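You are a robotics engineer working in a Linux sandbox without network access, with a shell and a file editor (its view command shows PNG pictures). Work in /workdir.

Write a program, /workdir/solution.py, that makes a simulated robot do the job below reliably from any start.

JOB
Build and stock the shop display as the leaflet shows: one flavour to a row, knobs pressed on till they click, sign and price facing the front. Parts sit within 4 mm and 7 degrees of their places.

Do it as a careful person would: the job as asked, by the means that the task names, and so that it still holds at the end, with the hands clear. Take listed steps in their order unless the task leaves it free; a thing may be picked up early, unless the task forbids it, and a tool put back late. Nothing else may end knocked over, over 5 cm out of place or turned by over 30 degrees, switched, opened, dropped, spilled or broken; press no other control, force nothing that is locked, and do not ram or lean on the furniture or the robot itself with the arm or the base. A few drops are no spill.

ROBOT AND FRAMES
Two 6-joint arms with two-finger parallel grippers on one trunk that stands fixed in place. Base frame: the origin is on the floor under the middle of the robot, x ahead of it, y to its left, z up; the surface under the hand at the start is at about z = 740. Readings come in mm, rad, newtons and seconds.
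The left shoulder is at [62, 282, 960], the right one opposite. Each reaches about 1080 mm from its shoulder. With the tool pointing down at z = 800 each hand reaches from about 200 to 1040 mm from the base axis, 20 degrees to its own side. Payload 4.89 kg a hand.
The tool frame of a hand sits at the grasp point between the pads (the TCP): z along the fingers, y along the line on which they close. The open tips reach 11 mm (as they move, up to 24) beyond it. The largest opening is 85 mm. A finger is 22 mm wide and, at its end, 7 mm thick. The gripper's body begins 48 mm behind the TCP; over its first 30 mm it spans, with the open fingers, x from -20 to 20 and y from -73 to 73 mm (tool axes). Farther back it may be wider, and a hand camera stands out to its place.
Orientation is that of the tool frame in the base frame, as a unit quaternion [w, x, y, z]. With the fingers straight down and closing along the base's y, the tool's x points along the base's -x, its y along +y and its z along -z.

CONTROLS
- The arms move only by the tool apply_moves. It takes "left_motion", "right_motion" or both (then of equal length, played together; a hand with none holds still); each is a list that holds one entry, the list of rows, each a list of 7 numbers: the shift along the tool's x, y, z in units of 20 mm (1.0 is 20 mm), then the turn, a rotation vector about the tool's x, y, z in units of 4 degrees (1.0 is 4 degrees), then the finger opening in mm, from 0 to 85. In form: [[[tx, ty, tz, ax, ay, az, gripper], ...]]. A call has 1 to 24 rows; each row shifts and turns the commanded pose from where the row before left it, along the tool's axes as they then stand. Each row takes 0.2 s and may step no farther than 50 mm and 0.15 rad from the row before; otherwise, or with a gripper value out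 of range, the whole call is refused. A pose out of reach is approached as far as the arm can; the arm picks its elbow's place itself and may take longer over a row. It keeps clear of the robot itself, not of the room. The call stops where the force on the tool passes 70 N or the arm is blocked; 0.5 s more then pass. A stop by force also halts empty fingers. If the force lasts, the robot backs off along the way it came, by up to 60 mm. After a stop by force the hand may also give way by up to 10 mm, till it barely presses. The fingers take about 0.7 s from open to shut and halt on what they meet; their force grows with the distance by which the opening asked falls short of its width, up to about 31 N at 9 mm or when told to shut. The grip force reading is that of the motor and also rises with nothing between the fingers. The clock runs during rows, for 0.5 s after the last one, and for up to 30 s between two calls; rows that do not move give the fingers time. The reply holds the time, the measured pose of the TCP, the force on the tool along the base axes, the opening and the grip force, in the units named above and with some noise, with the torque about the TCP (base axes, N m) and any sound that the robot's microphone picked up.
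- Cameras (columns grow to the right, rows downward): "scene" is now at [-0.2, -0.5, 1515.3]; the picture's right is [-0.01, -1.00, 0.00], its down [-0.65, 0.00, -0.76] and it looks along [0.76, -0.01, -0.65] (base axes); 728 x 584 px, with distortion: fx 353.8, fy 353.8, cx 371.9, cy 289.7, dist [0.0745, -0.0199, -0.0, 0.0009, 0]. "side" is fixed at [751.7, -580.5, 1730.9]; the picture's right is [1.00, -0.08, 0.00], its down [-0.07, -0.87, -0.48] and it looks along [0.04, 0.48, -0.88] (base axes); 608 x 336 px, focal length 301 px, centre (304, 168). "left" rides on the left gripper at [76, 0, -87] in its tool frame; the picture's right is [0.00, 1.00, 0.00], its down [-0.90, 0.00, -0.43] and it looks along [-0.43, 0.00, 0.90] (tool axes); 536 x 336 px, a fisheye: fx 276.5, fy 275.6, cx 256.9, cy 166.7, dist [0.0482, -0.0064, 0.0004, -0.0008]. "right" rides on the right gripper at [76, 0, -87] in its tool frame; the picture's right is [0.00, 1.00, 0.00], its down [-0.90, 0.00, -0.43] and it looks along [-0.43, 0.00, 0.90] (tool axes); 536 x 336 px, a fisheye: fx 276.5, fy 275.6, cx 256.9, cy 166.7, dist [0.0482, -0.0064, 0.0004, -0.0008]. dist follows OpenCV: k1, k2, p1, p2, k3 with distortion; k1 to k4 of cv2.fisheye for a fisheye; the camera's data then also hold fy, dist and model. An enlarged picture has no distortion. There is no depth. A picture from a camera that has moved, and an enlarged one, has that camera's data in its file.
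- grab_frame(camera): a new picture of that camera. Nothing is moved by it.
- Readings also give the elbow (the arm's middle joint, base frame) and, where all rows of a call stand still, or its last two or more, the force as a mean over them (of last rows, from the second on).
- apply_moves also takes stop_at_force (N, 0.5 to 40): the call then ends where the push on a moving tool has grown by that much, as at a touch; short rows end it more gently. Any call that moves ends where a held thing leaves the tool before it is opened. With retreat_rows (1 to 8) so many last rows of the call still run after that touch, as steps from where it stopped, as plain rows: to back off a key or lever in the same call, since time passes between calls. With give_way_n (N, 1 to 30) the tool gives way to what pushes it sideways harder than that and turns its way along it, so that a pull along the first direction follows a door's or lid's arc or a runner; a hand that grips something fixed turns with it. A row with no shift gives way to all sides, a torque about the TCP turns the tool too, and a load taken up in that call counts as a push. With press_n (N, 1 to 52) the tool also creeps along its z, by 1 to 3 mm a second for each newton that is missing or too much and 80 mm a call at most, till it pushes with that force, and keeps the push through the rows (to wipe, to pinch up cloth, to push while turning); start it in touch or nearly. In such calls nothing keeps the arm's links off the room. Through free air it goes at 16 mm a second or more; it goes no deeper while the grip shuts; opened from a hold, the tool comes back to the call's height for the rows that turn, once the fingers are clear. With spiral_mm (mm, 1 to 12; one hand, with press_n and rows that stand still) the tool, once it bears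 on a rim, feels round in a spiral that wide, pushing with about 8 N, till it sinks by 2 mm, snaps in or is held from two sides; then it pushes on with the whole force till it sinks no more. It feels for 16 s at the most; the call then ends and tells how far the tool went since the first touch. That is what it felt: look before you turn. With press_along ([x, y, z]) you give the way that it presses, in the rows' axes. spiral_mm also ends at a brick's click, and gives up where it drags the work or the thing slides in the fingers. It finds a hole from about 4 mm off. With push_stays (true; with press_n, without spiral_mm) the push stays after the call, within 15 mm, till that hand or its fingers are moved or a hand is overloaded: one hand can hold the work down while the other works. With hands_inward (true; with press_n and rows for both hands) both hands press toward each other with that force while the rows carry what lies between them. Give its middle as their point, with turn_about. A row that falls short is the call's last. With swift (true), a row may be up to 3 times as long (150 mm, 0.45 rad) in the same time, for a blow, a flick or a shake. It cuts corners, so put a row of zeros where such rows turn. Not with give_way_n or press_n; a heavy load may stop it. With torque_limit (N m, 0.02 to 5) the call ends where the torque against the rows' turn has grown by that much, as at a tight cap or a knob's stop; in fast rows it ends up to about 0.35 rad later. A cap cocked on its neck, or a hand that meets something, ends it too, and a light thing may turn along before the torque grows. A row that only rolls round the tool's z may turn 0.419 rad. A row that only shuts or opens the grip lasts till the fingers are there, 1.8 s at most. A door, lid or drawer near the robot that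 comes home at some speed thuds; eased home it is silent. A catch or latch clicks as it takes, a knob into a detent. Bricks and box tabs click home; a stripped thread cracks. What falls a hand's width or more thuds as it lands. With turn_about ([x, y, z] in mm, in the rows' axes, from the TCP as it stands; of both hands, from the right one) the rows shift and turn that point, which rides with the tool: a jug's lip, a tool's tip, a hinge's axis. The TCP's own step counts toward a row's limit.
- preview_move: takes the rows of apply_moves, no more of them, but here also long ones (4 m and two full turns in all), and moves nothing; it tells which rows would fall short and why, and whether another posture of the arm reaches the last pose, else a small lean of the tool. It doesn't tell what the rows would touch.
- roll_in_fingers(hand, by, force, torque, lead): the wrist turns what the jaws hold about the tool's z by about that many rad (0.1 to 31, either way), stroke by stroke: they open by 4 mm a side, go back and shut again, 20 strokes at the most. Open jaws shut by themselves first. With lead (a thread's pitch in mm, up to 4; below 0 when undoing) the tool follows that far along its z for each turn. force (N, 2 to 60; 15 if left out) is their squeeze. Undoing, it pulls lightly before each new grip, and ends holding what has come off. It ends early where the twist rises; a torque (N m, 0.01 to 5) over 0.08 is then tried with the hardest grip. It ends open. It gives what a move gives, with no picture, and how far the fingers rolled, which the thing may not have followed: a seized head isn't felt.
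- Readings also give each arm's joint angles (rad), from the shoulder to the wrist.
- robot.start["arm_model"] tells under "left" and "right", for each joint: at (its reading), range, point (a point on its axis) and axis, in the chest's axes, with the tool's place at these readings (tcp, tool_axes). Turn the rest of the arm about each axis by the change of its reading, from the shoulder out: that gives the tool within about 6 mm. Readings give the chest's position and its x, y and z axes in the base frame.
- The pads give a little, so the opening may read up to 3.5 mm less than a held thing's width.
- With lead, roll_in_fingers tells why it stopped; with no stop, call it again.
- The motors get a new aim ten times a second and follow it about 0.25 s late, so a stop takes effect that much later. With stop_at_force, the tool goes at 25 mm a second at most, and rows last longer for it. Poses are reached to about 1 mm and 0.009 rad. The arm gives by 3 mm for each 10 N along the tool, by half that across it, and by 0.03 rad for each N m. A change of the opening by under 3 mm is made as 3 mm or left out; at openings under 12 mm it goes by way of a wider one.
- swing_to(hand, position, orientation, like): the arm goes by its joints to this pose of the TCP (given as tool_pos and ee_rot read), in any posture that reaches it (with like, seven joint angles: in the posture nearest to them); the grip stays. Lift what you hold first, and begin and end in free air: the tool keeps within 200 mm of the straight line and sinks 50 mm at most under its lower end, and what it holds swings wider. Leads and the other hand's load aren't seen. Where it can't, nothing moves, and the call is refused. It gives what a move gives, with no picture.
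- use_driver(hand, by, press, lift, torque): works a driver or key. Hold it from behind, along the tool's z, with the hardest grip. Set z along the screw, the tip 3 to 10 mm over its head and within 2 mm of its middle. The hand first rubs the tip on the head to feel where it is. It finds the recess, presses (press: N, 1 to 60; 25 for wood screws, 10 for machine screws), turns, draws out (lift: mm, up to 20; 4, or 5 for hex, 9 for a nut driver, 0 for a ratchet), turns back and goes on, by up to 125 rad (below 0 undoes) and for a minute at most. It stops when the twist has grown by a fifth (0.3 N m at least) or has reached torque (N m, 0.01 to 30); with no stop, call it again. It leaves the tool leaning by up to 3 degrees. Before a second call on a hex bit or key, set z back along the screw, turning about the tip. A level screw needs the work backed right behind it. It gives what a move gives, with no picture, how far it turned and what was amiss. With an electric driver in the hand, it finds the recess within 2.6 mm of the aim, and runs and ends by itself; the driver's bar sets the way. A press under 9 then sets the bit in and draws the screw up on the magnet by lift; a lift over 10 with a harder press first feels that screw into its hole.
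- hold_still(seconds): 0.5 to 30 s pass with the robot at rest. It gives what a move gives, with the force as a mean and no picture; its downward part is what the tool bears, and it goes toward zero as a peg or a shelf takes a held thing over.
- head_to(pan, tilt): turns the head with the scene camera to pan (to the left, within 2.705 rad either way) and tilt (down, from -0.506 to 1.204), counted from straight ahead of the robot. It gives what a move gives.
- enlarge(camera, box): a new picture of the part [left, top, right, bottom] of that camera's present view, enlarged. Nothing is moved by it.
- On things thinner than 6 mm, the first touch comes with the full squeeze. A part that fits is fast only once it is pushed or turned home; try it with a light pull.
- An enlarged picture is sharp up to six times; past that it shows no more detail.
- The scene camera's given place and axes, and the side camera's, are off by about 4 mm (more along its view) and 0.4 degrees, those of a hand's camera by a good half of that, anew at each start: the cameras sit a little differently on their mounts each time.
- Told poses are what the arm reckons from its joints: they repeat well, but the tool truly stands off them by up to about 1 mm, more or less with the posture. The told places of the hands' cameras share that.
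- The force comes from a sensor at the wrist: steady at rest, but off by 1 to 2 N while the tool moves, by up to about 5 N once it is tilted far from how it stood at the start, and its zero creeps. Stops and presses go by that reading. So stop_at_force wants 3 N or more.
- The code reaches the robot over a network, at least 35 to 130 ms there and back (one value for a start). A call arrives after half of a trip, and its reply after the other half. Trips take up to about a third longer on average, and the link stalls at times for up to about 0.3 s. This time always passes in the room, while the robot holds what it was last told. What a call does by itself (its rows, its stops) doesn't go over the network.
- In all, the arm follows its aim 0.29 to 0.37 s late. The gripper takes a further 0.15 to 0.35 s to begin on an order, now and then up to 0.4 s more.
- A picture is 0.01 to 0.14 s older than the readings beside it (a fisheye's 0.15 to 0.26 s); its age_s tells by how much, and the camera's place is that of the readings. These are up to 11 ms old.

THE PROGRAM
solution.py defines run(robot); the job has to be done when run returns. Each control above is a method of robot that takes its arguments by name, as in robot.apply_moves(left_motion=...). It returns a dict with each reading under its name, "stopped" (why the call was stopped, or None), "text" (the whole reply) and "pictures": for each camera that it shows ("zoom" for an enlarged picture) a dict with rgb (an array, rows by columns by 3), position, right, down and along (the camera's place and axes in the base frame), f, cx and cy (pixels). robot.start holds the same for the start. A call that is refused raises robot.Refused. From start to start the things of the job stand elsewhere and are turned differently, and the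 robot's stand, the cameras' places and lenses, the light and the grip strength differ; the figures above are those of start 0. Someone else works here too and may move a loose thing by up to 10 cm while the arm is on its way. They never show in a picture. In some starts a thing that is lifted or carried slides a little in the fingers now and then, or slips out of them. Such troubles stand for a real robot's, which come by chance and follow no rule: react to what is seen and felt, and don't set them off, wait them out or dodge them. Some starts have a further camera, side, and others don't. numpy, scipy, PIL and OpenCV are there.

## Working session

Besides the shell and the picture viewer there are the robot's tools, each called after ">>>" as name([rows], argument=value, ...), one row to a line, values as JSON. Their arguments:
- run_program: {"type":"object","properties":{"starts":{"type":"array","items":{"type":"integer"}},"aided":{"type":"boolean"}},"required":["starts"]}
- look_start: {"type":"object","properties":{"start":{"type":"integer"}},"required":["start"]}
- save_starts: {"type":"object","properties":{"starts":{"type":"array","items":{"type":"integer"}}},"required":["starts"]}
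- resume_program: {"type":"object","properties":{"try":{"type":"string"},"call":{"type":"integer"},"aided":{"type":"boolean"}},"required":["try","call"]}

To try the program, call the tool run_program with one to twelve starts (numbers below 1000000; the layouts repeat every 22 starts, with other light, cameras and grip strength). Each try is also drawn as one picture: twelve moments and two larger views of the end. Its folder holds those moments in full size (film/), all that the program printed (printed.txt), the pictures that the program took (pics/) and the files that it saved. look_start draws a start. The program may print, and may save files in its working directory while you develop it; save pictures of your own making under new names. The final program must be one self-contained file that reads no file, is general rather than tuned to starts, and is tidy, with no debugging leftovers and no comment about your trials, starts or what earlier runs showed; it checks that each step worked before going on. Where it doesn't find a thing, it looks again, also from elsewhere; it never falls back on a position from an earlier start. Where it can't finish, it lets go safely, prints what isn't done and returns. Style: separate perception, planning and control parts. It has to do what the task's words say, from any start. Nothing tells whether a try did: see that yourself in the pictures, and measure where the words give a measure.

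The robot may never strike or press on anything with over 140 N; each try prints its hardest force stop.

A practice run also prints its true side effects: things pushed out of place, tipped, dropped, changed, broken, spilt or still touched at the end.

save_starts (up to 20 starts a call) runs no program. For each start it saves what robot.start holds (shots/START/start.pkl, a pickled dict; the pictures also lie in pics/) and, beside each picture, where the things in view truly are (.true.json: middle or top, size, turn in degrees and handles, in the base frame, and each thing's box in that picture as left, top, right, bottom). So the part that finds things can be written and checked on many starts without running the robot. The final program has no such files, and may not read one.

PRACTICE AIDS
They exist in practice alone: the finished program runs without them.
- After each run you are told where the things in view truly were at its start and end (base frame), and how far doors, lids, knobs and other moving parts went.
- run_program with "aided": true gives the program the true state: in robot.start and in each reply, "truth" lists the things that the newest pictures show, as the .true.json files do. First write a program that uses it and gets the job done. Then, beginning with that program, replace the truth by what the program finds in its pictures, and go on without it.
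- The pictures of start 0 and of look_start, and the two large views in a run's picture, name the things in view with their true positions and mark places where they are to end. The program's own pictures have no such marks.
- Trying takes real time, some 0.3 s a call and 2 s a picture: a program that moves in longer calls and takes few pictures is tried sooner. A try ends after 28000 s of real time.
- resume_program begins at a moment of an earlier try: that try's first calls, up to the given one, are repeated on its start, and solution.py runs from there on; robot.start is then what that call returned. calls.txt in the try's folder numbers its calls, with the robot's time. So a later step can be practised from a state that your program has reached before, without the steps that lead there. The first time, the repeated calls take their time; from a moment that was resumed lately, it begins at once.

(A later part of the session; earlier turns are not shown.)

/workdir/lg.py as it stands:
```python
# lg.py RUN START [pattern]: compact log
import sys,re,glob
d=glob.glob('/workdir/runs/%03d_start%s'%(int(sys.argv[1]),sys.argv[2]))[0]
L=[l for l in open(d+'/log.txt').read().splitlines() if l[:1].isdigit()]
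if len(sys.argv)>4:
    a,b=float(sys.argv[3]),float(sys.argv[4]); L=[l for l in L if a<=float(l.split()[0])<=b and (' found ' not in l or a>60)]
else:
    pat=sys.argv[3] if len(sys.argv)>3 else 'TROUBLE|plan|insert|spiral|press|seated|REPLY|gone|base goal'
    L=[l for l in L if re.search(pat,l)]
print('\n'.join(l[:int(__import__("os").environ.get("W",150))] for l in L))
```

```bash
cd /workdir && python3 lg.py 038 316 1310 1430 | cut -c1-170 | grep -v 'tub' | head -90; python3 lg.py 038 316 1780 1850 | cut -c1-170 | grep -v 'tub' | head -50
```

```text
1311 pic 665 left
1311   lies price block [760.1 263.2 747.0] -0.00 0.95 149 0.89 1.00
1311   lies price block [760.1 263.2 747.0] 0.00 0.95 149 -0.70 0.00
1311   lies price block [760.1 263.2 747.0] 0.00 0.95 149 0.89 -1.00
1311   lies price block [760.1 263.2 747.0] -0.00 0.95 149 -0.67 0.00
1311   lies price block [760.0 262.7 748.7] -0.10 0.87 278 0.89 1.00
1311   lies price block [760.0 262.7 748.7] 0.10 0.87 278 -0.67 0.00
1311   lies price block [760.0 262.7 748.7] 0.10 0.87 278 0.89 -1.00
1311   lies price block [760.0 262.7 748.7] -0.10 0.87 278 -0.66 0.00
1311   lies price block [760.1 263.2 747.0] 0.00 0.95 149 0.89 -1.00
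1311   lies price block [760.1 263.2 747.0] -0.00 0.95 149 -0.67 0.00
1311   lies price block [760.1 263.2 747.0] -0.00 0.95 149 0.89 1.00
1311   lies price block [760.1 263.2 747.0] 0.00 0.95 149 -0.70 0.00
1311   lies price block [759.9 262.7 748.6] 0.10 0.89 278 0.89 -1.00
1311   lies price block [759.9 262.7 748.6] -0.10 0.89 278 -0.66 0.00
1311   lies price block [759.9 262.7 748.6] -0.10 0.89 278 0.89 1.00
1311   lies price block [759.9 262.7 748.6] 0.10 0.89 278 -0.67 0.00
1311 identified price block up -0.00 [760.1 263.2 747.0]
1311 plan tidy False price block left 2.23 [0.3 0.9 -0.0] [0.0 0.0 1.0] [781.6 242.8 740.0]
1318 pic 667 left
1320 settle 0 [0.1 0.3 -0.2]
1323 pic 670 left
1326 settle 1 [0.2 0.8 -0.3]
1327 gripped price block 79.90 [0.8 -0.1 0.4]
1335 TROUBLE the price block slipped in the fingers 
1336 REPLY stopped in row 1 (left hand): the held thing left the tool; the commanded pose is now the measured one {}
1338 TROUBLE the price block slipped in the fingers 
1348 pic 682 scene
1348 pic 683 scene
1348 pic 684 scene
1348 found price block [728.0 242.4 740.0] 0.99 1.00
1348 pic 685 scene
1357 pic 688 left
1362 pic 690 left
1362   lies price block [735.4 249.2 756.0] 1.00 0.28 291 0.72 0.00
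1362   lies price block [735.4 249.2 756.0] -1.00 0.28 291 0.12 0.00
1362   lies price block [735.4 249.2 756.0] -1.00 0.28 291 0.67 0.00
1362   lies price block [735.4 249.2 756.0] 1.00 0.28 291 0.13 0.00
1362   lies price block [736.6 242.6 741.0] 1.00 0.34 223 0.90 0.00
1362   lies price block [736.6 242.6 741.0] -1.00 0.34 223 0.48 0.00
1362   lies price block [736.6 242.6 741.0] -1.00 0.34 223 0.94 0.00
1362   lies price block [736.6 242.6 741.0] 1.00 0.34 223 0.46 0.00
1362   lies price block [732.9 243.1 756.0] 1.00 0.32 267 0.78 0.00
1362   lies price block [732.9 243.1 756.0] -1.00 0.32 267 0.23 -0.01
1362   lies price block [732.9 243.1 756.0] -1.00 0.32 267 0.74 0.00
1362   lies price block [732.9 243.1 756.0] 1.00 0.32 267 0.21 -0.03
1362   lies price block [744.5 243.5 736.6] 0.98 0.15 213 0.94 0.00
1362   lies price block [744.5 243.5 736.6] -0.98 0.15 213 0.40 0.00
1362   lies price block [744.5 243.5 736.6] -0.98 0.15 213 0.93 0.00
1362   lies price block [744.5 243.5 736.6] 0.98 0.15 213 0.40 0.00
1362   lies price block [736.1 242.6 747.0] 0.00 0.99 185 0.97 0.00
1362   lies price block [736.1 242.6 747.0] -0.00 0.99 185 -0.67 -1.00
1362   lies price block [736.1 242.6 747.0] -0.00 0.99 185 0.97 0.00
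1362   lies price block [736.1 242.6 747.0] 0.00 0.99 185 -0.66 -0.91
1362   lies price block [736.1 242.8 746.6] 0.03 1.00 182 0.96 0.00
1362   lies price block [736.1 242.8 746.6] -0.03 1.00 182 -0.70 -1.00
1362   lies price block [736.1 242.8 746.6] -0.03 1.00 182 0.96 0.00
1362   lies price block [736.1 242.8 746.6] 0.03 1.00 182 -0.69 -0.90
1362   lies price block [736.1 242.5 747.0] -0.00 0.99 185 0.97 0.00
1362   lies price block [736.1 242.5 747.0] 0.00 0.99 185 -0.66 -0.91
1362   lies price block [736.1 242.5 747.0] 0.00 0.99 185 0.97 0.00
1362   lies price block [736.1 242.5 747.0] -0.00 0.99 185 -0.67 -1.00
1362   lies price block [735.7 242.6 746.7] 0.06 1.00 182 0.96 0.00
1362   lies price block [735.7 242.6 746.7] -0.06 1.00 182 -0.63 -0.91
1362   lies price block [735.7 242.6 746.7] -0.06 1.00 182 0.96 0.00
1362   lies price block [735.7 242.6 746.7] 0.06 1.00 182 -0.64 -1.00
1362   lies price block [724.3 245.0 780.0] 0.00 0.42 171 0.54 0.00
1362   lies price block [724.3 245.0 780.0] -0.00 0.42 171 -0.01 -0.02
1362   lies price block [724.3 245.0 780.0] -0.00 0.42 171 0.58 0.00
1362   lies price block [724.3 245.0 780.0] 0.00 0.42 171 -0.02 -0.02
1362   lies price block [736.7 238.0 775.8] -0.31 0.35 256 0.33 0.00
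1362   lies price block [736.7 238.0 775.8] 0.31 0.35 256 0.44 0.00
1362   lies price block [736.7 238.0 775.8] 0.31 0.35 256 0.36 0.00
1362   lies price block [736.7 238.0 775.8] -0.31 0.35 256 0.43 0.00
1362   lies price block [723.2 243.6 780.0] -0.00 0.44 182 0.56 0.00
1362   lies price block [723.2 243.6 780.0] 0.00 0.44 182 0.00 0.00
1362   lies price block [723.2 243.6 780.0] 0.00 0.44 182 0.55 0.00
1362   lies price block [723.2 243.6 780.0] -0.00 0.44 182 0.01 0.00
1362   lies price block [725.2 241.9 774.0] 0.07 0.48 162 0.64 0.00
1362   lies price block [725.2 241.9 774.0] -0.07 0.48 162 0.24 0.00
1362   lies price block [725.2 241.9 774.0] -0.07 0.48 162 0.62 0.00
1362   lies price block [725.2 241.9 774.0] 0.07 0.48 162 0.26 0.00
1362   lies price block [734.6 242.1 756.0] -1.00 0.36 267 0.72 0.00
1362   lies price block [734.6 242.1 756.0] 1.00 0.36 267 0.18 -0.06
1362   lies price block [734.6 242.1 756.0] 1.00 0.36 267 0.74 0.00
1362   lies price block [734.6 242.1 756.0] -1.00 0.36 267 0.21 -0.04
1362   lies price block [744.1 245.9 743.4] -0.95 0.31 251 0.85 0.00
1362   lies price block [744.1 245.9 743.4] 0.95 0.31 251 0.58 0.00
1362   lies price block [744.1 245.9 743.4] 0.95 0.31 251 0.87 0.00
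1362   lies price block [744.1 245.9 743.4] -0.95 0.31 251 0.57 0.00
1781 gripped price block 13.90 [0.5 0.2 -0.3]
1788 pic 879 right
1788 display [0.0 -0.6 -0.0] 0.87 795
1788   fit price block 0.97 73 [-0.7 0.4 -0.3 -0.1 0.2 -0.6]
1794 settle 1 [-0.3 -0.1 0.0]
1794 pic 883 right
1794 display [-0.2 0.4 -0.0] 0.84 392
1794   fit price block 0.93 72 [-0.7 0.7 -0.3 -0.1 0.2 -0.4]
1796 settle 2 [-0.2 -0.4 0.2]
1799 insert price block -0.44 [-0.8 0.2 1.5]
1803 pic 889 right
1803 display [-0.1 -0.4 -0.0] 0.89 770
1803   fit price block 1.00 120 [0.5 -0.5 -0.4 0.1 -0.2 -0.2]
1803 seated price block 0.55 0.25 [0.2 -0.4 -0.4]
1810 pic 892 scene
1817 pic 895 right
1822 pic 897 right
1822 display [0.1 0.5 -0.0] 0.89 7553
1822   lined up 0.88 2306
1822   lined up 0.87 2085
1822   fit header sign 0.85 631 [-0.0 -0.1 -0.0 -0.0 0.0 -0.0]
1822 side header sign [4.4 3.8] [0.3 0.3]
1822 seated header sign 0.29 0.19 [0.2 -0.2 -0.1]
1822   fit price block 0.99 167 [0.3 0.1 0.5 -0.0 -0.0 -0.1]
1822 side price block [6.8 -1.1 6.6 -2.0] [4.3 -1.0 -5.0 0.3]
1822 seated price block 0.60 0.34 [0.5 -0.3 0.2]
1830 pic 899 right
1835 pic 901 right
1835   lined up 0.90 1946
1835   lined up 0.88 1883
```

```bash
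cd /workdir && cat src/d_world.py
```

```text
# ======================================================================================
# Perception: the cameras, and what is known of the work
# ======================================================================================

UNTUNED_DOUBT = (30.0, 30.0, 20.0, 0.01, 0.01, 0.15)
ROUGH_DOUBT = (30.0, 30.0, 0.05, 1e-3, 1e-3, 0.15)
FLAT_DOUBT = (6.0, 6.0, 0.05, 1e-3, 1e-3, 0.08)
SEATED_DOUBT = (1.0, 1.0, 0.4, 0.004, 0.004, 0.005)
FREE_DOUBT = (4.0, 4.0, 4.0, 0.08, 0.08, 0.08)
GRIPPED_DOUBT = (0.6, 0.5, 0.5, 0.004, 0.006, 0.01)
SLID_DOUBT = (0.8, 0.5, 5.0, 0.004, 0.03, 0.01)
TWISTED_DOUBT = (5.0, 0.8, 5.0, 0.01, 0.15, 0.03)
HEAD_DOUBT = (2.0, 2.0, 4.0, 0.002, 0.002, 0.002)
POSTURE_DOUBT = (1.5, 1.5, 1.5, 0.003, 0.003, 0.003)
NO_DOUBT = (1e-3, 1e-3, 1e-3, 1e-5, 1e-5, 1e-5)
MOUNT_DOUBT = {"left": (2.5, 2.5, 3.5, 0.005, 0.005, 0.005), "right": (2.5, 2.5, 3.5, 0.005, 0.005, 0.005),
               "scene": (20.0, 20.0, 20.0, 0.02, 0.02, 0.02)}


def camera_pose(picture):
    axes = np.c_[picture["right"], picture["down"], picture["along"]]
    return make_pose(picture["position"], Rotation.from_matrix(axes).as_matrix())


def sight_base(view, region):
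    """The base as a camera that isn't tuned yet sees it within a region, or None."""
    match = Matcher(view, BASE, view.outline(view.blockers, 3.0)).search(region)
    if not match.good:
        return None
    unknowns = [Unknown([Thing(BASE, pose)], pose, UNTUNED_DOUBT) for pose in BASE.twins(match.pose)]
    for unknown in unknowns:
        fit_edges([view], [unknown], unknown.things, 8.0)
    best = max(unknowns, key=lambda unknown: unknown.agreement)
    note("sighted", view.camera, best.things[0].pose[:3, 3], *[unknown.agreement for unknown in unknowns])  #D
    return best.things[0] if best.borne_out else None


class Eyes:
    """Takes the pictures and keeps each camera's mounting error and colour cast."""

    def __init__(self, robot, arms):
        self.robot, self.arms = robot, arms
        self.lenses = robot.start["pictures"]
        self.mounts = {camera: np.eye(4) for camera in MOUNT_DOUBT}
        self.tones = dict.fromkeys(MOUNT_DOUBT)

    def enlarge(self, camera, low, high):
        limits = self.lenses[camera]["rgb"].shape[1::-1]
        frame = [int(edge) for edge in np.clip([low, high], 0, limits).ravel()]
        picture = self.robot.enlarge(camera=camera, box=frame)["pictures"]["zoom"]
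        blockers = [solid for arm in self.arms for solid in arm.solids()]
        view = View(camera, picture["rgb"], camera_pose(picture) @ self.mounts[camera], picture["f"],
                    (picture["cx"], picture["cy"]), blockers, self.tones[camera])
        self.tones[camera] = view.tone
        snapshot(view)  #D
        return view

    def from_hand(self, arm, half_width=185):
        lens = self.lenses[arm.name]
        return self.enlarge(arm.name, (lens["cx"] - half_width, 0), (lens["cx"] + half_width, 2 * lens["cy"]))

    def from_head(self, points):
        lens = self.lenses["scene"]
        local = transform(inverse(camera_pose(lens)), points)
        slopes = local[:, :2] / local[:, 2:]
        squares = dot(slopes, slopes)[:, None]
        pixels = slopes * (1 + lens["dist"][0] * squares + lens["dist"][1] * squares ** 2) * lens["f"]
        pixels += (lens["cx"], lens["cy"])
        return self.enlarge("scene", pixels.min(0) - 4, pixels.max(0) + 4)

    def overview(self):
        """The whole table top, seen from the head."""
        return stitch([self.from_head(lattice((540, 1200), (y - 260, y + 260), (TABLE, TABLE + 120)))
                       for y in (-60, -500, 380)])

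    def line_up(self, view, seen, pose):
        """Corrects a camera's mounting so that what it saw in one pose stands in another."""
        corrected = pose @ inverse(seen) @ view.pose
        self.mounts[view.camera] = self.mounts[view.camera] @ inverse(view.pose) @ corrected
        view.pose = corrected

    def calibrate(self, base, head_view, hand_views):
        """Finds how the cameras really sit from several views of the base; tells if that worked."""
        region, views = circle(base.pose[:, 3], 50), hand_views + [head_view]
        if not (from_hand := first_of(sight_base(view, region) for view in hand_views)):
            return False
        base.pose = on_table(from_hand.pose)
        if from_head := sight_base(head_view, region):
            seen = min(BASE.twins(from_head.pose), key=lambda pose: misfit(BASE, pose, base.pose)[1])
            self.line_up(head_view, seen, base.pose)
        told = {view.camera: view.pose for view in views}
        unknown = Unknown([base], base.pose, FLAT_DOUBT)
        fit_edges(views, [unknown], [base], 10.0, {camera: MOUNT_DOUBT[camera] for camera in told})
        note("calibration", unknown.agreement)  #D
        if unknown.agreement < 0.7:
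            return False
        for camera, pose in {view.camera: view.pose for view in views}.items():
            self.mounts[camera] = self.mounts[camera] @ inverse(told[camera]) @ pose
        return True


class World:
    """What is known of the table, the loose parts and the display."""

    def __init__(self):
        self.table = None
        self.things = []
        self.steps = leaflet_steps()
        self.places = [place for step in self.steps for place in step]
        self.held = None
        self.upset = False  # whether parts may have fallen

    @property
    def base(self):
        return next((thing for thing in self.things if thing.kind is BASE), None)

    def next_place(self):
        return next((place for place in self.places if not place.thing), None)

    def fitted(self):
        return [place.thing for place in self.places if place.thing]

    def display(self):
        return [self.base] + self.fitted()

    def display_span(self, height=220):
        return transform(self.base.pose, lattice((-145, 145), (-120, 120), (0, height)))

    def loose(self, *kinds):
        taken = self.fitted() + [self.held]
        return [thing for thing in self.things if thing not in taken and (not kinds or thing.kind in kinds)]

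    def astray(self):
        """The loose parts that don't stand on the table."""
        return [thing for thing in self.loose() if thing.pose[2, 2] < np.cos(6 * DEG) or thing.pose[2, 3] > TABLE + 6]

    def missing(self):
        return [kind for kind, count in KIT.items() if sum(thing.kind is kind for thing in self.things) < count]

    def others(self, *things):
        return [thing for thing in self.things if thing not in things]

    def forget(self, thing, fallen=False):
        self.things.remove(thing)
        self.upset |= fallen or not thing.upright
        for place in self.places:
            if place.thing is thing:
                place.thing = None

    def goal(self, place):
        """The pose for a part, allowing for the play of the parts that carry it."""
        due, found = [], []
        for support in place.supports:
            if support.thing:
                marks = np.outer((-PEG_X, PEG_X) if support.kind is SHELF else (0,), EX)
                due.append(transform(support.pose, marks))
                seen = transform(inverse(self.base.pose) @ support.thing.pose, marks)
                found.append(seen[np.argsort(seen[:, 0])])
        if not due:
            return self.base.pose @ place.pose
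        due, found = np.vstack(due), np.vstack(found)
        twist = np.arctan2(*(found[-1] - found[0])[1::-1]) if len(due) > 1 else 0.0
        play = shift(*(found - due).mean(0)[:2]) @ turn(EZ * twist, due.mean(0))
        return self.base.pose @ play @ place.pose

    def covered(self, view, but=(), margin=3.0):
        """Mask of the pixels that the robot and the known things account for."""
        masks = [view.accounted_for(thing) for thing in self.others(*but)]
        return np.any([view.outline(view.blockers, margin)] + masks, 0)

    def matcher(self, view, kind, but=()):
        covered = self.covered(view, but)
        if kind is LEAFLET:
            covered |= ~view.hull(np.c_[self.table, np.full(4, TABLE)])
        return Matcher(view, kind, covered, solids_of(self.loose(LEAFLET)))

    def levels(self):
        """Outline and height over the table of each surface on which a part can land."""
        levels = [(self.table, 0.0)]
        for board in self.others(self.held):
            if board.kind in (BASE, SHELF):
                top = board.solids()[0].corners()[[1, 3, 7, 5]]
                floors = [hollow.moved(board.pose) for hollow in board.kind.hollows[:len(POCKET_XS)]]
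                levels += [(top[:, :2], top[0, 2] - TABLE)]
                levels += [(circle(floor.pose[:, 3], floor.half[0]), floor.lowest() - TABLE) for floor in floors]
        return levels

    def find(self, view, kind):
        """One more part of a kind that stands on the table in a view, or None."""
        match = self.matcher(view, kind).search(self.table)
        misleading = kind is PRICE or (kind is SIGN and view.camera != "scene")
        thing = Thing(kind, match.pose, sure=not self.upset and not misleading)
        if match.good and kind is LEAFLET:
            self.refine(view, thing, match.pose, ROUGH_DOUBT, 40.0)
        if match.good and (kind is LEAFLET or self.refine(view, thing, match.pose)) and self.has_room(thing):
            note("found", kind.name, thing.pose[:3, 3], match.score, match.share)  #D
            return thing
        return None

    def find_missing(self, view):
        """Looks for the parts whose whereabouts aren't known; returns those found."""
        known = len(self.things)
        for kind in self.missing():
            while kind in self.missing() and (thing := self.find(view, kind)):
                self.things.append(thing)
        return self.things[known:]

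    def strays(self, view):
        """Points where a view shows something unknown, first those with the colours of the missing parts."""
        rows, columns = np.indices(view.rgb.shape[:2])
        ground = view.on_level(np.c_[columns.ravel(), rows.ravel()], TABLE)
        over_work = (inside_by(self.table, ground) > 8).reshape(rows.shape) | view.outline(solids_of(self.display()))
        known = self.covered(view, margin=8.0) | view.outline(solids_of(self.loose(LEAFLET)), 8.0)
        strange = over_work & ~known & (view.chances["table"] < 0.3) & (view.rgb.max(-1) > 0)
        strange = cv2.morphologyEx(strange.astype(np.uint8), cv2.MORPH_OPEN, np.ones((4, 4), np.uint8))
        count, patches, _, centres = cv2.connectedComponentsWithStats(strange)
        colours = {colour for kind in self.missing() for colour in kind.solids[0].colours}
        weights = np.bincount(patches.ravel(), (0.2 + view.chance(colours)).ravel())
        found = []
        for patch in range(1, count):
            ray = view.on_level(centres[[patch] * 40], TABLE + np.linspace(170, 14, 40)[:, None])
            free = clearance(solids_of(self.things), ray[:, None], np.array([8.0])) > 0
            point = ray[max(np.cumprod(free).sum() - 1, 0)]
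            found.append((weights[patch] * (length(point - view.eye) / view.focal) ** 2, point))
        return [point for area, point in sorted(found, key=lambda stray: -stray[0]) if area > 90]

    def resting_poses(self, matchers, point):
        """The likeliest poses for a part near a point: resting on a surface, or in the place that is next."""
        kind, place = matchers[0].kind, self.next_place()
        region, levels = circle(point, 45 + kind.size.max() / 4), self.levels()
        heights = {round(height) for outline, height in levels if inside_by(outline, point) > -40}
        options = []
        for rest in kind.rests:
            matches = [matcher.search(region, raised(rest, height)) for height in heights for matcher in matchers]
            rated = [(appearance(matchers, match.pose), match.pose) for match in matches if match.good]
            options += sorted(rated, key=lambda option: -option[0])[:2 + (len(heights) > 2)]
        poses = [pose for looks, pose in options if looks > max(option[0] for option in options) - 0.3]
        if place and place.kind is kind and length((point - self.goal(place)[:3, 3])[:2]) < 50 + kind.size.max() / 2:
            poses += [raised(self.goal(place), height) for height in (0, place.depth / 2, place.depth)]
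        return poses

    def try_pose(self, views, matchers, thing, doubt):
        """Fits a thing from the pose that it is given; tells how well the views then bear it out, or 0."""
        unknown = Unknown([thing], make_pose(thing.middle()), doubt)
        fit_edges(views, [unknown], self.things, 4.0)
        looks = appearance(matchers, thing.pose)
        note("  lies", thing.kind.name, thing.middle(), thing.pose[2, 2], unknown.agreement, unknown.count, looks, mark_shows(views, thing))  #D
        if not unknown.borne_out or looks < 0.35 or not self.has_room(thing):
            return 0.0
        return unknown.agreement + looks + self.likelihood(views, thing)

    def identify(self, views, head_view, point, kind, hints=()):
        """How well the views bear out a part of a kind near a point, lying any way, and that part or None."""
        matchers, from_head = [self.matcher(view, kind) for view in views], self.matcher(head_view, kind)
        starts, best = self.resting_poses(matchers, point) + list(hints), (1.15, None)
        if any(from_head.judge(pose).good for start in starts for pose in kind.twins(start)):
            matchers.append(from_head)
        guesses = [guess for start in starts
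                   for guess in ((start, FLAT_DOUBT, 0.0), (tumble(matchers, start), FREE_DOUBT, 0.14))]
        if kind is SHELF:
            guesses += [(pose, FREE_DOUBT, 0.05) for pose in shelves_by_pockets(views + [head_view], point)
                        if self.has_room(Thing(kind, pose))][:3]
        for guess, doubt, handicap in guesses:
            for pose in kind.twins(guess):
                thing = Thing(kind, pose)
                merit = self.try_pose(views, matchers, thing, doubt) - handicap
                if merit > best[0]:
                    best = (merit, Thing(kind, self.settled(kind, thing.pose)))
        return best

    @staticmethod
    def likelihood(views, thing):
        """What speaks for the way up that a part is thought to be: its mark, and that few parts land on their heads."""
        return 0.4 * mark_shows(views, thing) + 0.03 * thing.upright - 0.1 * (thing.pose[2, 2] < -0.5)

    def settled(self, kind, pose):
        """A pose with any slight tilt or height over a surface taken out."""
        up, middle = pose[:3, 2], transform(pose, kind.middle)
        if up[2] < np.cos(5 * DEG):
            return pose
        pose = turn(swing(up, EZ), middle) @ pose
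        drop = min((TABLE + height - pose[2, 3] for _, height in self.levels()), key=abs)
        return raised(pose, drop * (abs(drop) < 2.5))

    def check_side(self, view, thing):
        """Corrects which way round a part is by its label's colours, and which way up by its mark."""
        matcher = self.matcher(view, thing.kind, [thing])
        twins = [Thing(thing.kind, pose) for pose in thing.kind.twins(thing.pose)]
        scores = [matcher.near(twin.pose).score for twin in twins]
        likely = [twin for twin, score in zip(twins, scores) if score > max(scores) - 0.2]
        note("side", thing.kind.name, np.array(scores) * 10, np.array([self.likelihood([view], twin) for twin in twins]) * 10)  #D
        thing.pose = max(likely, key=lambda twin: self.likelihood([view], twin)).pose

    def refine(self, view, thing, start, doubt=FLAT_DOUBT, reach=4.0):
        """Fits a thing to its edges, from a pose and at that height; tells how well they agree, or 0."""
        before, thing.pose = thing.pose, start
        unknown = Unknown([thing], make_pose(start[:3, 3]), doubt)
        fit_edges([view], [unknown], self.things, reach)
        if not unknown.borne_out:
            thing.pose = before
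        return unknown.agreement * unknown.borne_out

    def has_room(self, thing):
        """Whether a thing sinks no deeper into the others, their pins apart, than into a pocket."""
        spheres = thing.kind.spheres
        bodies = [solid for solid in solids_of(self.others(thing)) if solid.half[0] > 4.5]
        return clearance(bodies, transform(thing.pose[None], spheres[:, :3]), spheres[:, 3])[0] > -POCKET_DEPTH - 1.5

    def check_lengthwise(self, matcher, thing):
        """Corrects the pose of a long part that was pushed along its length, where its sides still seem to fit."""
        poses = np.array([thing.pose @ shift(x) for x in range(-110, 111, 5)])
        best = matcher.near(poses[np.argmax(matcher.rate(poses)[0])])
        if misfit(thing.kind, best.pose, thing.pose)[0] > 8:
            here, there = (Unknown([Thing(thing.kind, pose)], pose, FLAT_DOUBT) for pose in (thing.pose, best.pose))
            for unknown in (here, there):
                fit_edges([matcher.view], [unknown], self.others(thing), 4.0)
            note("  along", thing.kind.name, (inverse(thing.pose) @ best.pose)[:2, 3], here.agreement, here.count, there.agreement, there.count)  #D
            if there.agreement > max(here.agreement + 0.15, 0.7) and there.count > max(0.8 * here.count, 60):
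                thing.pose = there.things[0].pose

    def still_there(self, view, thing, exact):
        """Whether a view shows a part at or near where it was, or None if it doesn't tell."""
        matcher = self.matcher(view, thing.kind, [thing])
        if thing.kind.period:
            self.check_lengthwise(matcher, thing)
        pose, match = thing.pose, matcher.near(thing.pose)
        if not exact and match.good and length((match.pose - pose)[:3, 3]) < 7:
            return True
        agreement = self.refine(view, thing, pose) if exact or match.share > 0.5 else 0.0
        if agreement < 0.7 and match.good:
            fitted, thing.pose = thing.pose, match.pose
            if self.refine(view, thing, match.pose) < agreement:
                thing.pose = fitted
        if agreement or match.good:
            return True
        note("not seen", thing.kind.name, thing.pose[:2, 3], match.score, match.share)  #D
        body = view.outline(thing.solids()[:1]) & ~view.outline(view.blockers, 3.0)
        bare = view.chances["table"][body].sum() / (body.sum() + 50)
        return False if bare > 0.7 or (match.share > 0.5 and (match.score < -0.3 or bare > 0.25)) else None

    def check_loose(self, view, target=None):
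        """Checks the loose parts in a view, or those around a target, and looks for any that are gone.

        Returns the parts that were seen.  A part that seems gone at a mere glance is kept as an obstacle, in doubt.
        """
        things = [thing for thing in self.loose(*PARTS) if view.shows(view.project(thing.middle()))]
        exact = []
        if target:
            things = [thing for thing in things
                      if length((thing.middle() - target.middle())[:2]) < 110 + thing.kind.size[0] / 2]
            exact = [thing for thing in things if thing is target or thing.kind not in (SHELF, SIGN)]
        seen = self.find_missing(view)
        answers = {thing: self.still_there(view, thing, thing in exact) for thing in things}
        gone = [thing for thing in things if answers[thing] is False]
        for thing in gone:
            self.forget(thing)
        seen += self.find_missing(view) if gone else []
        for thing in gone if target or view.camera != "scene" else ():
            if thing is not target and thing.kind in self.missing() and self.has_room(thing):
                thing.sure = False
                self.things.append(thing)
        return seen + [thing for thing in things if answers[thing]]

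    def fit_display(self, views, reach=5.0):
        """Fits the base and all that stands on it as one; tells whether it was seen there."""
        things = self.display()
        before = [thing.pose for thing in things]
        unknown = Unknown(things, self.base.pose, FLAT_DOUBT)
        heads = {"scene": HEAD_DOUBT} if len({view.camera == "scene" for view in views}) > 1 else {}
        fit_edges(views, [unknown], self.things, reach, heads)
        note("display", (self.base.pose - before[0])[:3, 3], unknown.agreement, unknown.count)  #D
        if not unknown.borne_out:
            for thing, pose in zip(things, before):
                thing.pose = pose
        return bool(unknown.borne_out)

    def lined_up(self, views):
        """The hands' views, each with its pose corrected by the display that it shows."""
        for view in views:
            unknown = Unknown(self.display(), self.base.pose, NO_DOUBT)
            fit_edges([view], [unknown], self.things, 4.0, {view.camera: POSTURE_DOUBT})
            note("  lined up", unknown.agreement, unknown.count)  #D
        return views

    def fit_seated(self, views, things):
        """Fits parts of the display within their play."""
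        for thing in things:
            before, unknown = thing.pose, Unknown([thing], thing.pose, SEATED_DOUBT)
            fit_edges(views, [unknown], self.things, 1.8)
            note("  seat", thing.kind.name, unknown.agreement, unknown.count, delta(before, before, thing.pose))  #D
            if not unknown.borne_out:
                thing.pose = before

    def fit_anew(self, views, thing, frame, guesses, lowest=-np.inf):
        """Fits a thing from guesses: each a motion of a frame, a doubt and a handicap, the likeliest first.

        Returns the number of the guess that was borne out best, or None, and its agreement.
        """
        expected, best = thing.pose, (-1.0, None, 0.0, thing.pose)
        for number, (motion, doubt, handicap) in enumerate(guesses):
            if best[0] > 0.95 - handicap:
                break
            thing.pose = frame @ motion @ inverse(frame) @ expected
            unknown = Unknown([thing], frame @ motion, doubt)
            fit_edges(views, [unknown], self.things, np.clip(1.2 * max(doubt), 2, 5))
            note("  fit", thing.kind.name, unknown.agreement, unknown.count, delta(frame, expected, thing.pose))  #D
            if unknown.borne_out and thing.pose[2, 3] > lowest and unknown.agreement - handicap > best[0]:
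                best = (unknown.agreement - handicap, number, unknown.agreement, thing.pose)
        _, number, agreement, thing.pose = best
        return number, agreement

    def fit_held(self, views, tool):
        """Fits the part in a hand; tells whether it was seen, and whether it has slid."""
        closing = unit(tool[:3, 1] * (1, 1, 0))
        frame = make_pose(transform(tool, EZ * 14), np.c_[np.cross(closing, EZ), closing, EZ])
        twists = np.array([0, -12, 12]) / self.held.kind.size.max()
        guesses = [(shift(), GRIPPED_DOUBT, 0.0), (shift(z=-6), SLID_DOUBT, 0.14), (shift(z=-12), SLID_DOUBT, 0.17)]
        guesses += [(turn(EY * angle), TWISTED_DOUBT, 0.18) for angle in twists] + [(shift(z=4), SLID_DOUBT, 0.2)]
        if self.held.kind in (SHELF, SIGN):
            guesses += [(shift(x), TWISTED_DOUBT, 0.2) for x in sorted(range(-55, 56, 10), key=abs)]
        number, agreement = self.fit_anew(views, self.held, frame, guesses)
        return agreement > (0.68 if self.held.kind.period else 0.45), bool(number)

    def fit_placed(self, views, thing):
        """Fits a part that should be in its place; tells whether it was seen, and whether it surely sits."""
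        frame = make_pose(thing.pose[:3, 3], self.base.pose[:3, :3])
        motions = [shift(), shift(z=5), shift(z=11)] + [shift(*(6 * way + 7 * EZ)) for way in ring(4)]
        guesses = [(shift(), SEATED_DOUBT, 0.0)] + [(motion, FREE_DOUBT, 0.11) for motion in motions]
        number, agreement = self.fit_anew(views, thing, frame, guesses, thing.pose[2, 3] - 2)
        return number is not None, number == 0 and agreement > 0.84

    def in_place(self, thing, place):
        distance, angle = misfit(thing.kind, thing.pose, self.base.pose @ place.pose)
        if distance < 30: note("seated", place.name, distance, angle / DEG, (inverse(self.base.pose @ place.pose) @ thing.pose)[:3, 3])  #D
        return distance < 3.2 and angle < 5 * DEG

    def landed_in(self, place):
        """A loose part that happens to sit right in a place, or None."""
        return first_of(thing for thing in self.loose(place.kind) if self.in_place(thing, place))

    def display_stands(self, view):
        """Whether the head's view shows the display where it is thought to be."""
        things = [Thing(thing.kind, thing.pose) for thing in self.display()]
        unknown = Unknown(things, self.base.pose, FLAT_DOUBT)
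        fit_edges([view], [unknown], things + self.others(*self.display()), 5.0)
        return unknown.borne_out and misfit(BASE, things[0].pose, self.base.pose)[0] < 4

    def find_display(self, view):
        """Looks for the display around where it last stood; tells whether it was found."""
        things, pose = self.display(), self.base.pose
        solids = [solid.moved(inverse(pose)) for solid in solids_of(things)]
        matcher = self.matcher(view, Kind("display", solids, 2 * np.pi), things)
        match = matcher.search(circle(pose[:, 3], 150))
        if not match.good:
            return False
        found = min((match.pose, match.pose @ turn(EZ * np.pi)), key=lambda option: misfit(BASE, option, pose)[1])
        self.move_display(found)
        return self.fit_display([view], 8.0)

    def move_display(self, pose):
        motion = on_table(pose) @ inverse(self.base.pose)
        for thing in self.display():
            thing.pose = motion @ thing.pose
```

```bash
cd /workdir && python3 lg.py 038 316 1362 1425 | cut -c1-170 | grep -v 'tub' | tail -60 | grep -v ' 0\.[1-5][0-9] [0-9][0-9][0-9] '; python3 sv.py 038 316 897 781 ; cat sv.py | head -30
```

```text
1362 identified price block up 0.00 [736.1 242.5 747.0]
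1362 plan tidy False price block left 2.13 [1.0 0.1 0.0] [0.0 0.0 1.0] [781.6 242.8 740.0]
1372 pic 692 left
1373 settle 0 [-0.6 0.4 0.0]
1377 pic 695 left
1378 settle 1 [-0.1 -0.6 0.5]
1380 gripped price block 79.90 [-0.4 0.5 0.2]
1387 pic 700 left
1387   fit price block 0.19 96 [1.2 -1.0 1.0 -0.1 0.0 -0.2]
1387   fit price block 0.97 100 [1.2 -1.1 -4.0 0.5 -0.2 -0.5]
1389 settle 0 [0.5 0.4 -0.4]
1398 pic 706 left
1398 pic 707 scene
1405 pic 710 left
1410 pic 712 left
1410   lies price block [783.1 243.3 756.0] 1.00 0.86 222 0.96 0.00
1410   lies price block [783.1 243.3 756.0] -1.00 0.86 222 0.42 0.00
1410   lies price block [783.1 243.3 756.0] -1.00 0.86 222 0.96 0.00
1410   lies price block [783.1 243.3 756.0] 1.00 0.86 222 0.42 0.00
1410   lies price block [783.4 243.7 754.1] 1.00 0.70 323 0.95 0.00
1410   lies price block [783.4 243.7 754.1] -1.00 0.70 323 0.41 0.00
1410   lies price block [783.4 243.7 754.1] -1.00 0.70 323 0.95 0.00
1410   lies price block [783.4 243.7 754.1] 1.00 0.70 323 0.40 0.00
1410   lies price block [783.1 243.3 756.0] 1.00 0.84 222 0.96 0.00
1410   lies price block [783.1 243.3 756.0] -1.00 0.84 222 0.43 0.00
1410   lies price block [783.1 243.3 756.0] -1.00 0.84 222 0.96 0.00
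1410   lies price block [783.1 243.3 756.0] 1.00 0.84 222 0.42 0.00
1410   lies price block [783.8 244.0 751.2] 1.00 0.90 243 0.92 0.00
1410   lies price block [783.8 244.0 751.2] -1.00 0.90 243 0.45 0.00
1410   lies price block [783.8 244.0 751.2] -1.00 0.90 243 0.94 0.00
1410   lies price block [783.8 244.0 751.2] 1.00 0.90 243 0.44 0.00
1410   lies price block [783.1 243.2 756.0] -1.00 0.85 222 0.96 0.00
1410   lies price block [783.1 243.2 756.0] 1.00 0.85 222 0.42 0.00
1410   lies price block [783.1 243.2 756.0] 1.00 0.85 222 0.96 0.00
1410   lies price block [783.1 243.2 756.0] -1.00 0.85 222 0.42 0.00
1410   lies price block [784.0 244.4 752.0] -1.00 0.92 232 0.94 0.00
1410   lies price block [784.0 244.4 752.0] 1.00 0.92 232 0.45 0.00
1410   lies price block [784.0 244.4 752.0] 1.00 0.92 232 0.93 0.00
1410   lies price block [784.0 244.4 752.0] -1.00 0.92 232 0.46 0.00
1410   lies price block [783.1 243.3 756.0] -1.00 0.86 222 0.96 0.00
1410   lies price block [783.1 243.3 756.0] 1.00 0.86 222 0.42 0.00
1410   lies price block [783.1 243.3 756.0] 1.00 0.86 222 0.96 0.00
1410   lies price block [783.1 243.3 756.0] -1.00 0.86 222 0.42 0.00
1410   lies price block [784.1 244.4 752.3] -1.00 0.93 230 0.94 0.00
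1410   lies price block [784.1 244.4 752.3] 1.00 0.93 230 0.46 0.00
1410   lies price block [784.1 244.4 752.3] 1.00 0.93 230 0.93 0.00
1410   lies price block [784.1 244.4 752.3] -1.00 0.93 230 0.47 0.00
1410   lies price block [783.1 243.3 756.0] 1.00 0.85 222 0.96 0.00
1410   lies price block [783.1 243.3 756.0] -1.00 0.85 222 0.43 0.00
1410   lies price block [783.1 243.3 756.0] -1.00 0.85 222 0.96 0.00
1410   lies price block [783.1 243.3 756.0] 1.00 0.85 222 0.42 0.00
1410   lies price block [782.9 243.3 756.5] 1.00 0.78 261 0.96 0.00
1410   lies price block [782.9 243.3 756.5] -1.00 0.78 261 0.34 0.00
1410   lies price block [782.9 243.3 756.5] -1.00 0.78 261 0.96 0.00
1410   lies price block [782.9 243.3 756.5] 1.00 0.78 261 0.33 0.00
1410 identified price block up 1.00 [783.1 243.3 756.0]
1419 pic 714 scene
1424 pic 716 right
# sv.py RUN START n[:m][e|r] ...   picture n with the things as known at picture m (default n); e: edges, r: raw
import os; os.path.exists("/workdir/pics/m.png") and os.remove("/workdir/pics/m.png")
from dev import *
r,s=int(sys.argv[1]),sys.argv[2]; S=snaps_upto(r,s,3000); ims=[]; H=int(os.environ.get('H',500)); C=int(os.environ.get('C',3))
for a in sys.argv[3:]:
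    mode=a[-1] if a[-1] in 'er' else ''; a=a.rstrip('er').split(':'); v=snap_view(S[int(a[0])]); W=snap_world(S[int(a[-1])])
    vis=[t for t in W.things if (t.middle()-v.eye)@v.pose[:3,2]>30 and t.kind is not LEAFLET]
    im=v.rgb.copy() if mode=='r' else draw_edges(v,vis,W.things) if mode=='e' else draw(v,vis)
    cv2.putText(im,a[0],(5,22),0,.8,(255,255,0),2); ims.append(im)
show(ims,C,H)
```

```bash
cd /workdir && H=420 C=3 python3 sv.py 038 316 700r 710r 712r 781r 897r 901r
```

```text
(no output)
```

View /workdir/pics/m.png

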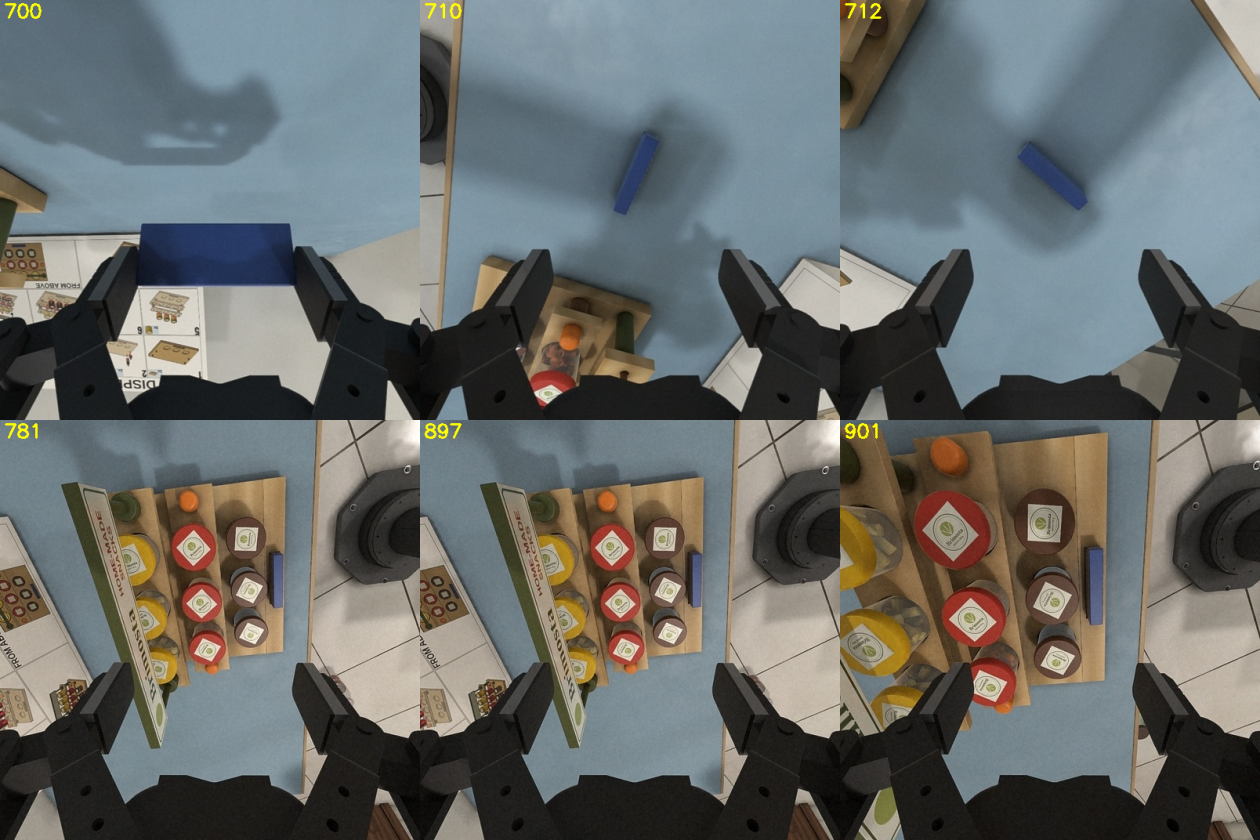

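```bash
cd /workdir && H=560 C=2 python3 sv.py 038 316 776r 892r
```

```text
(no output)
```

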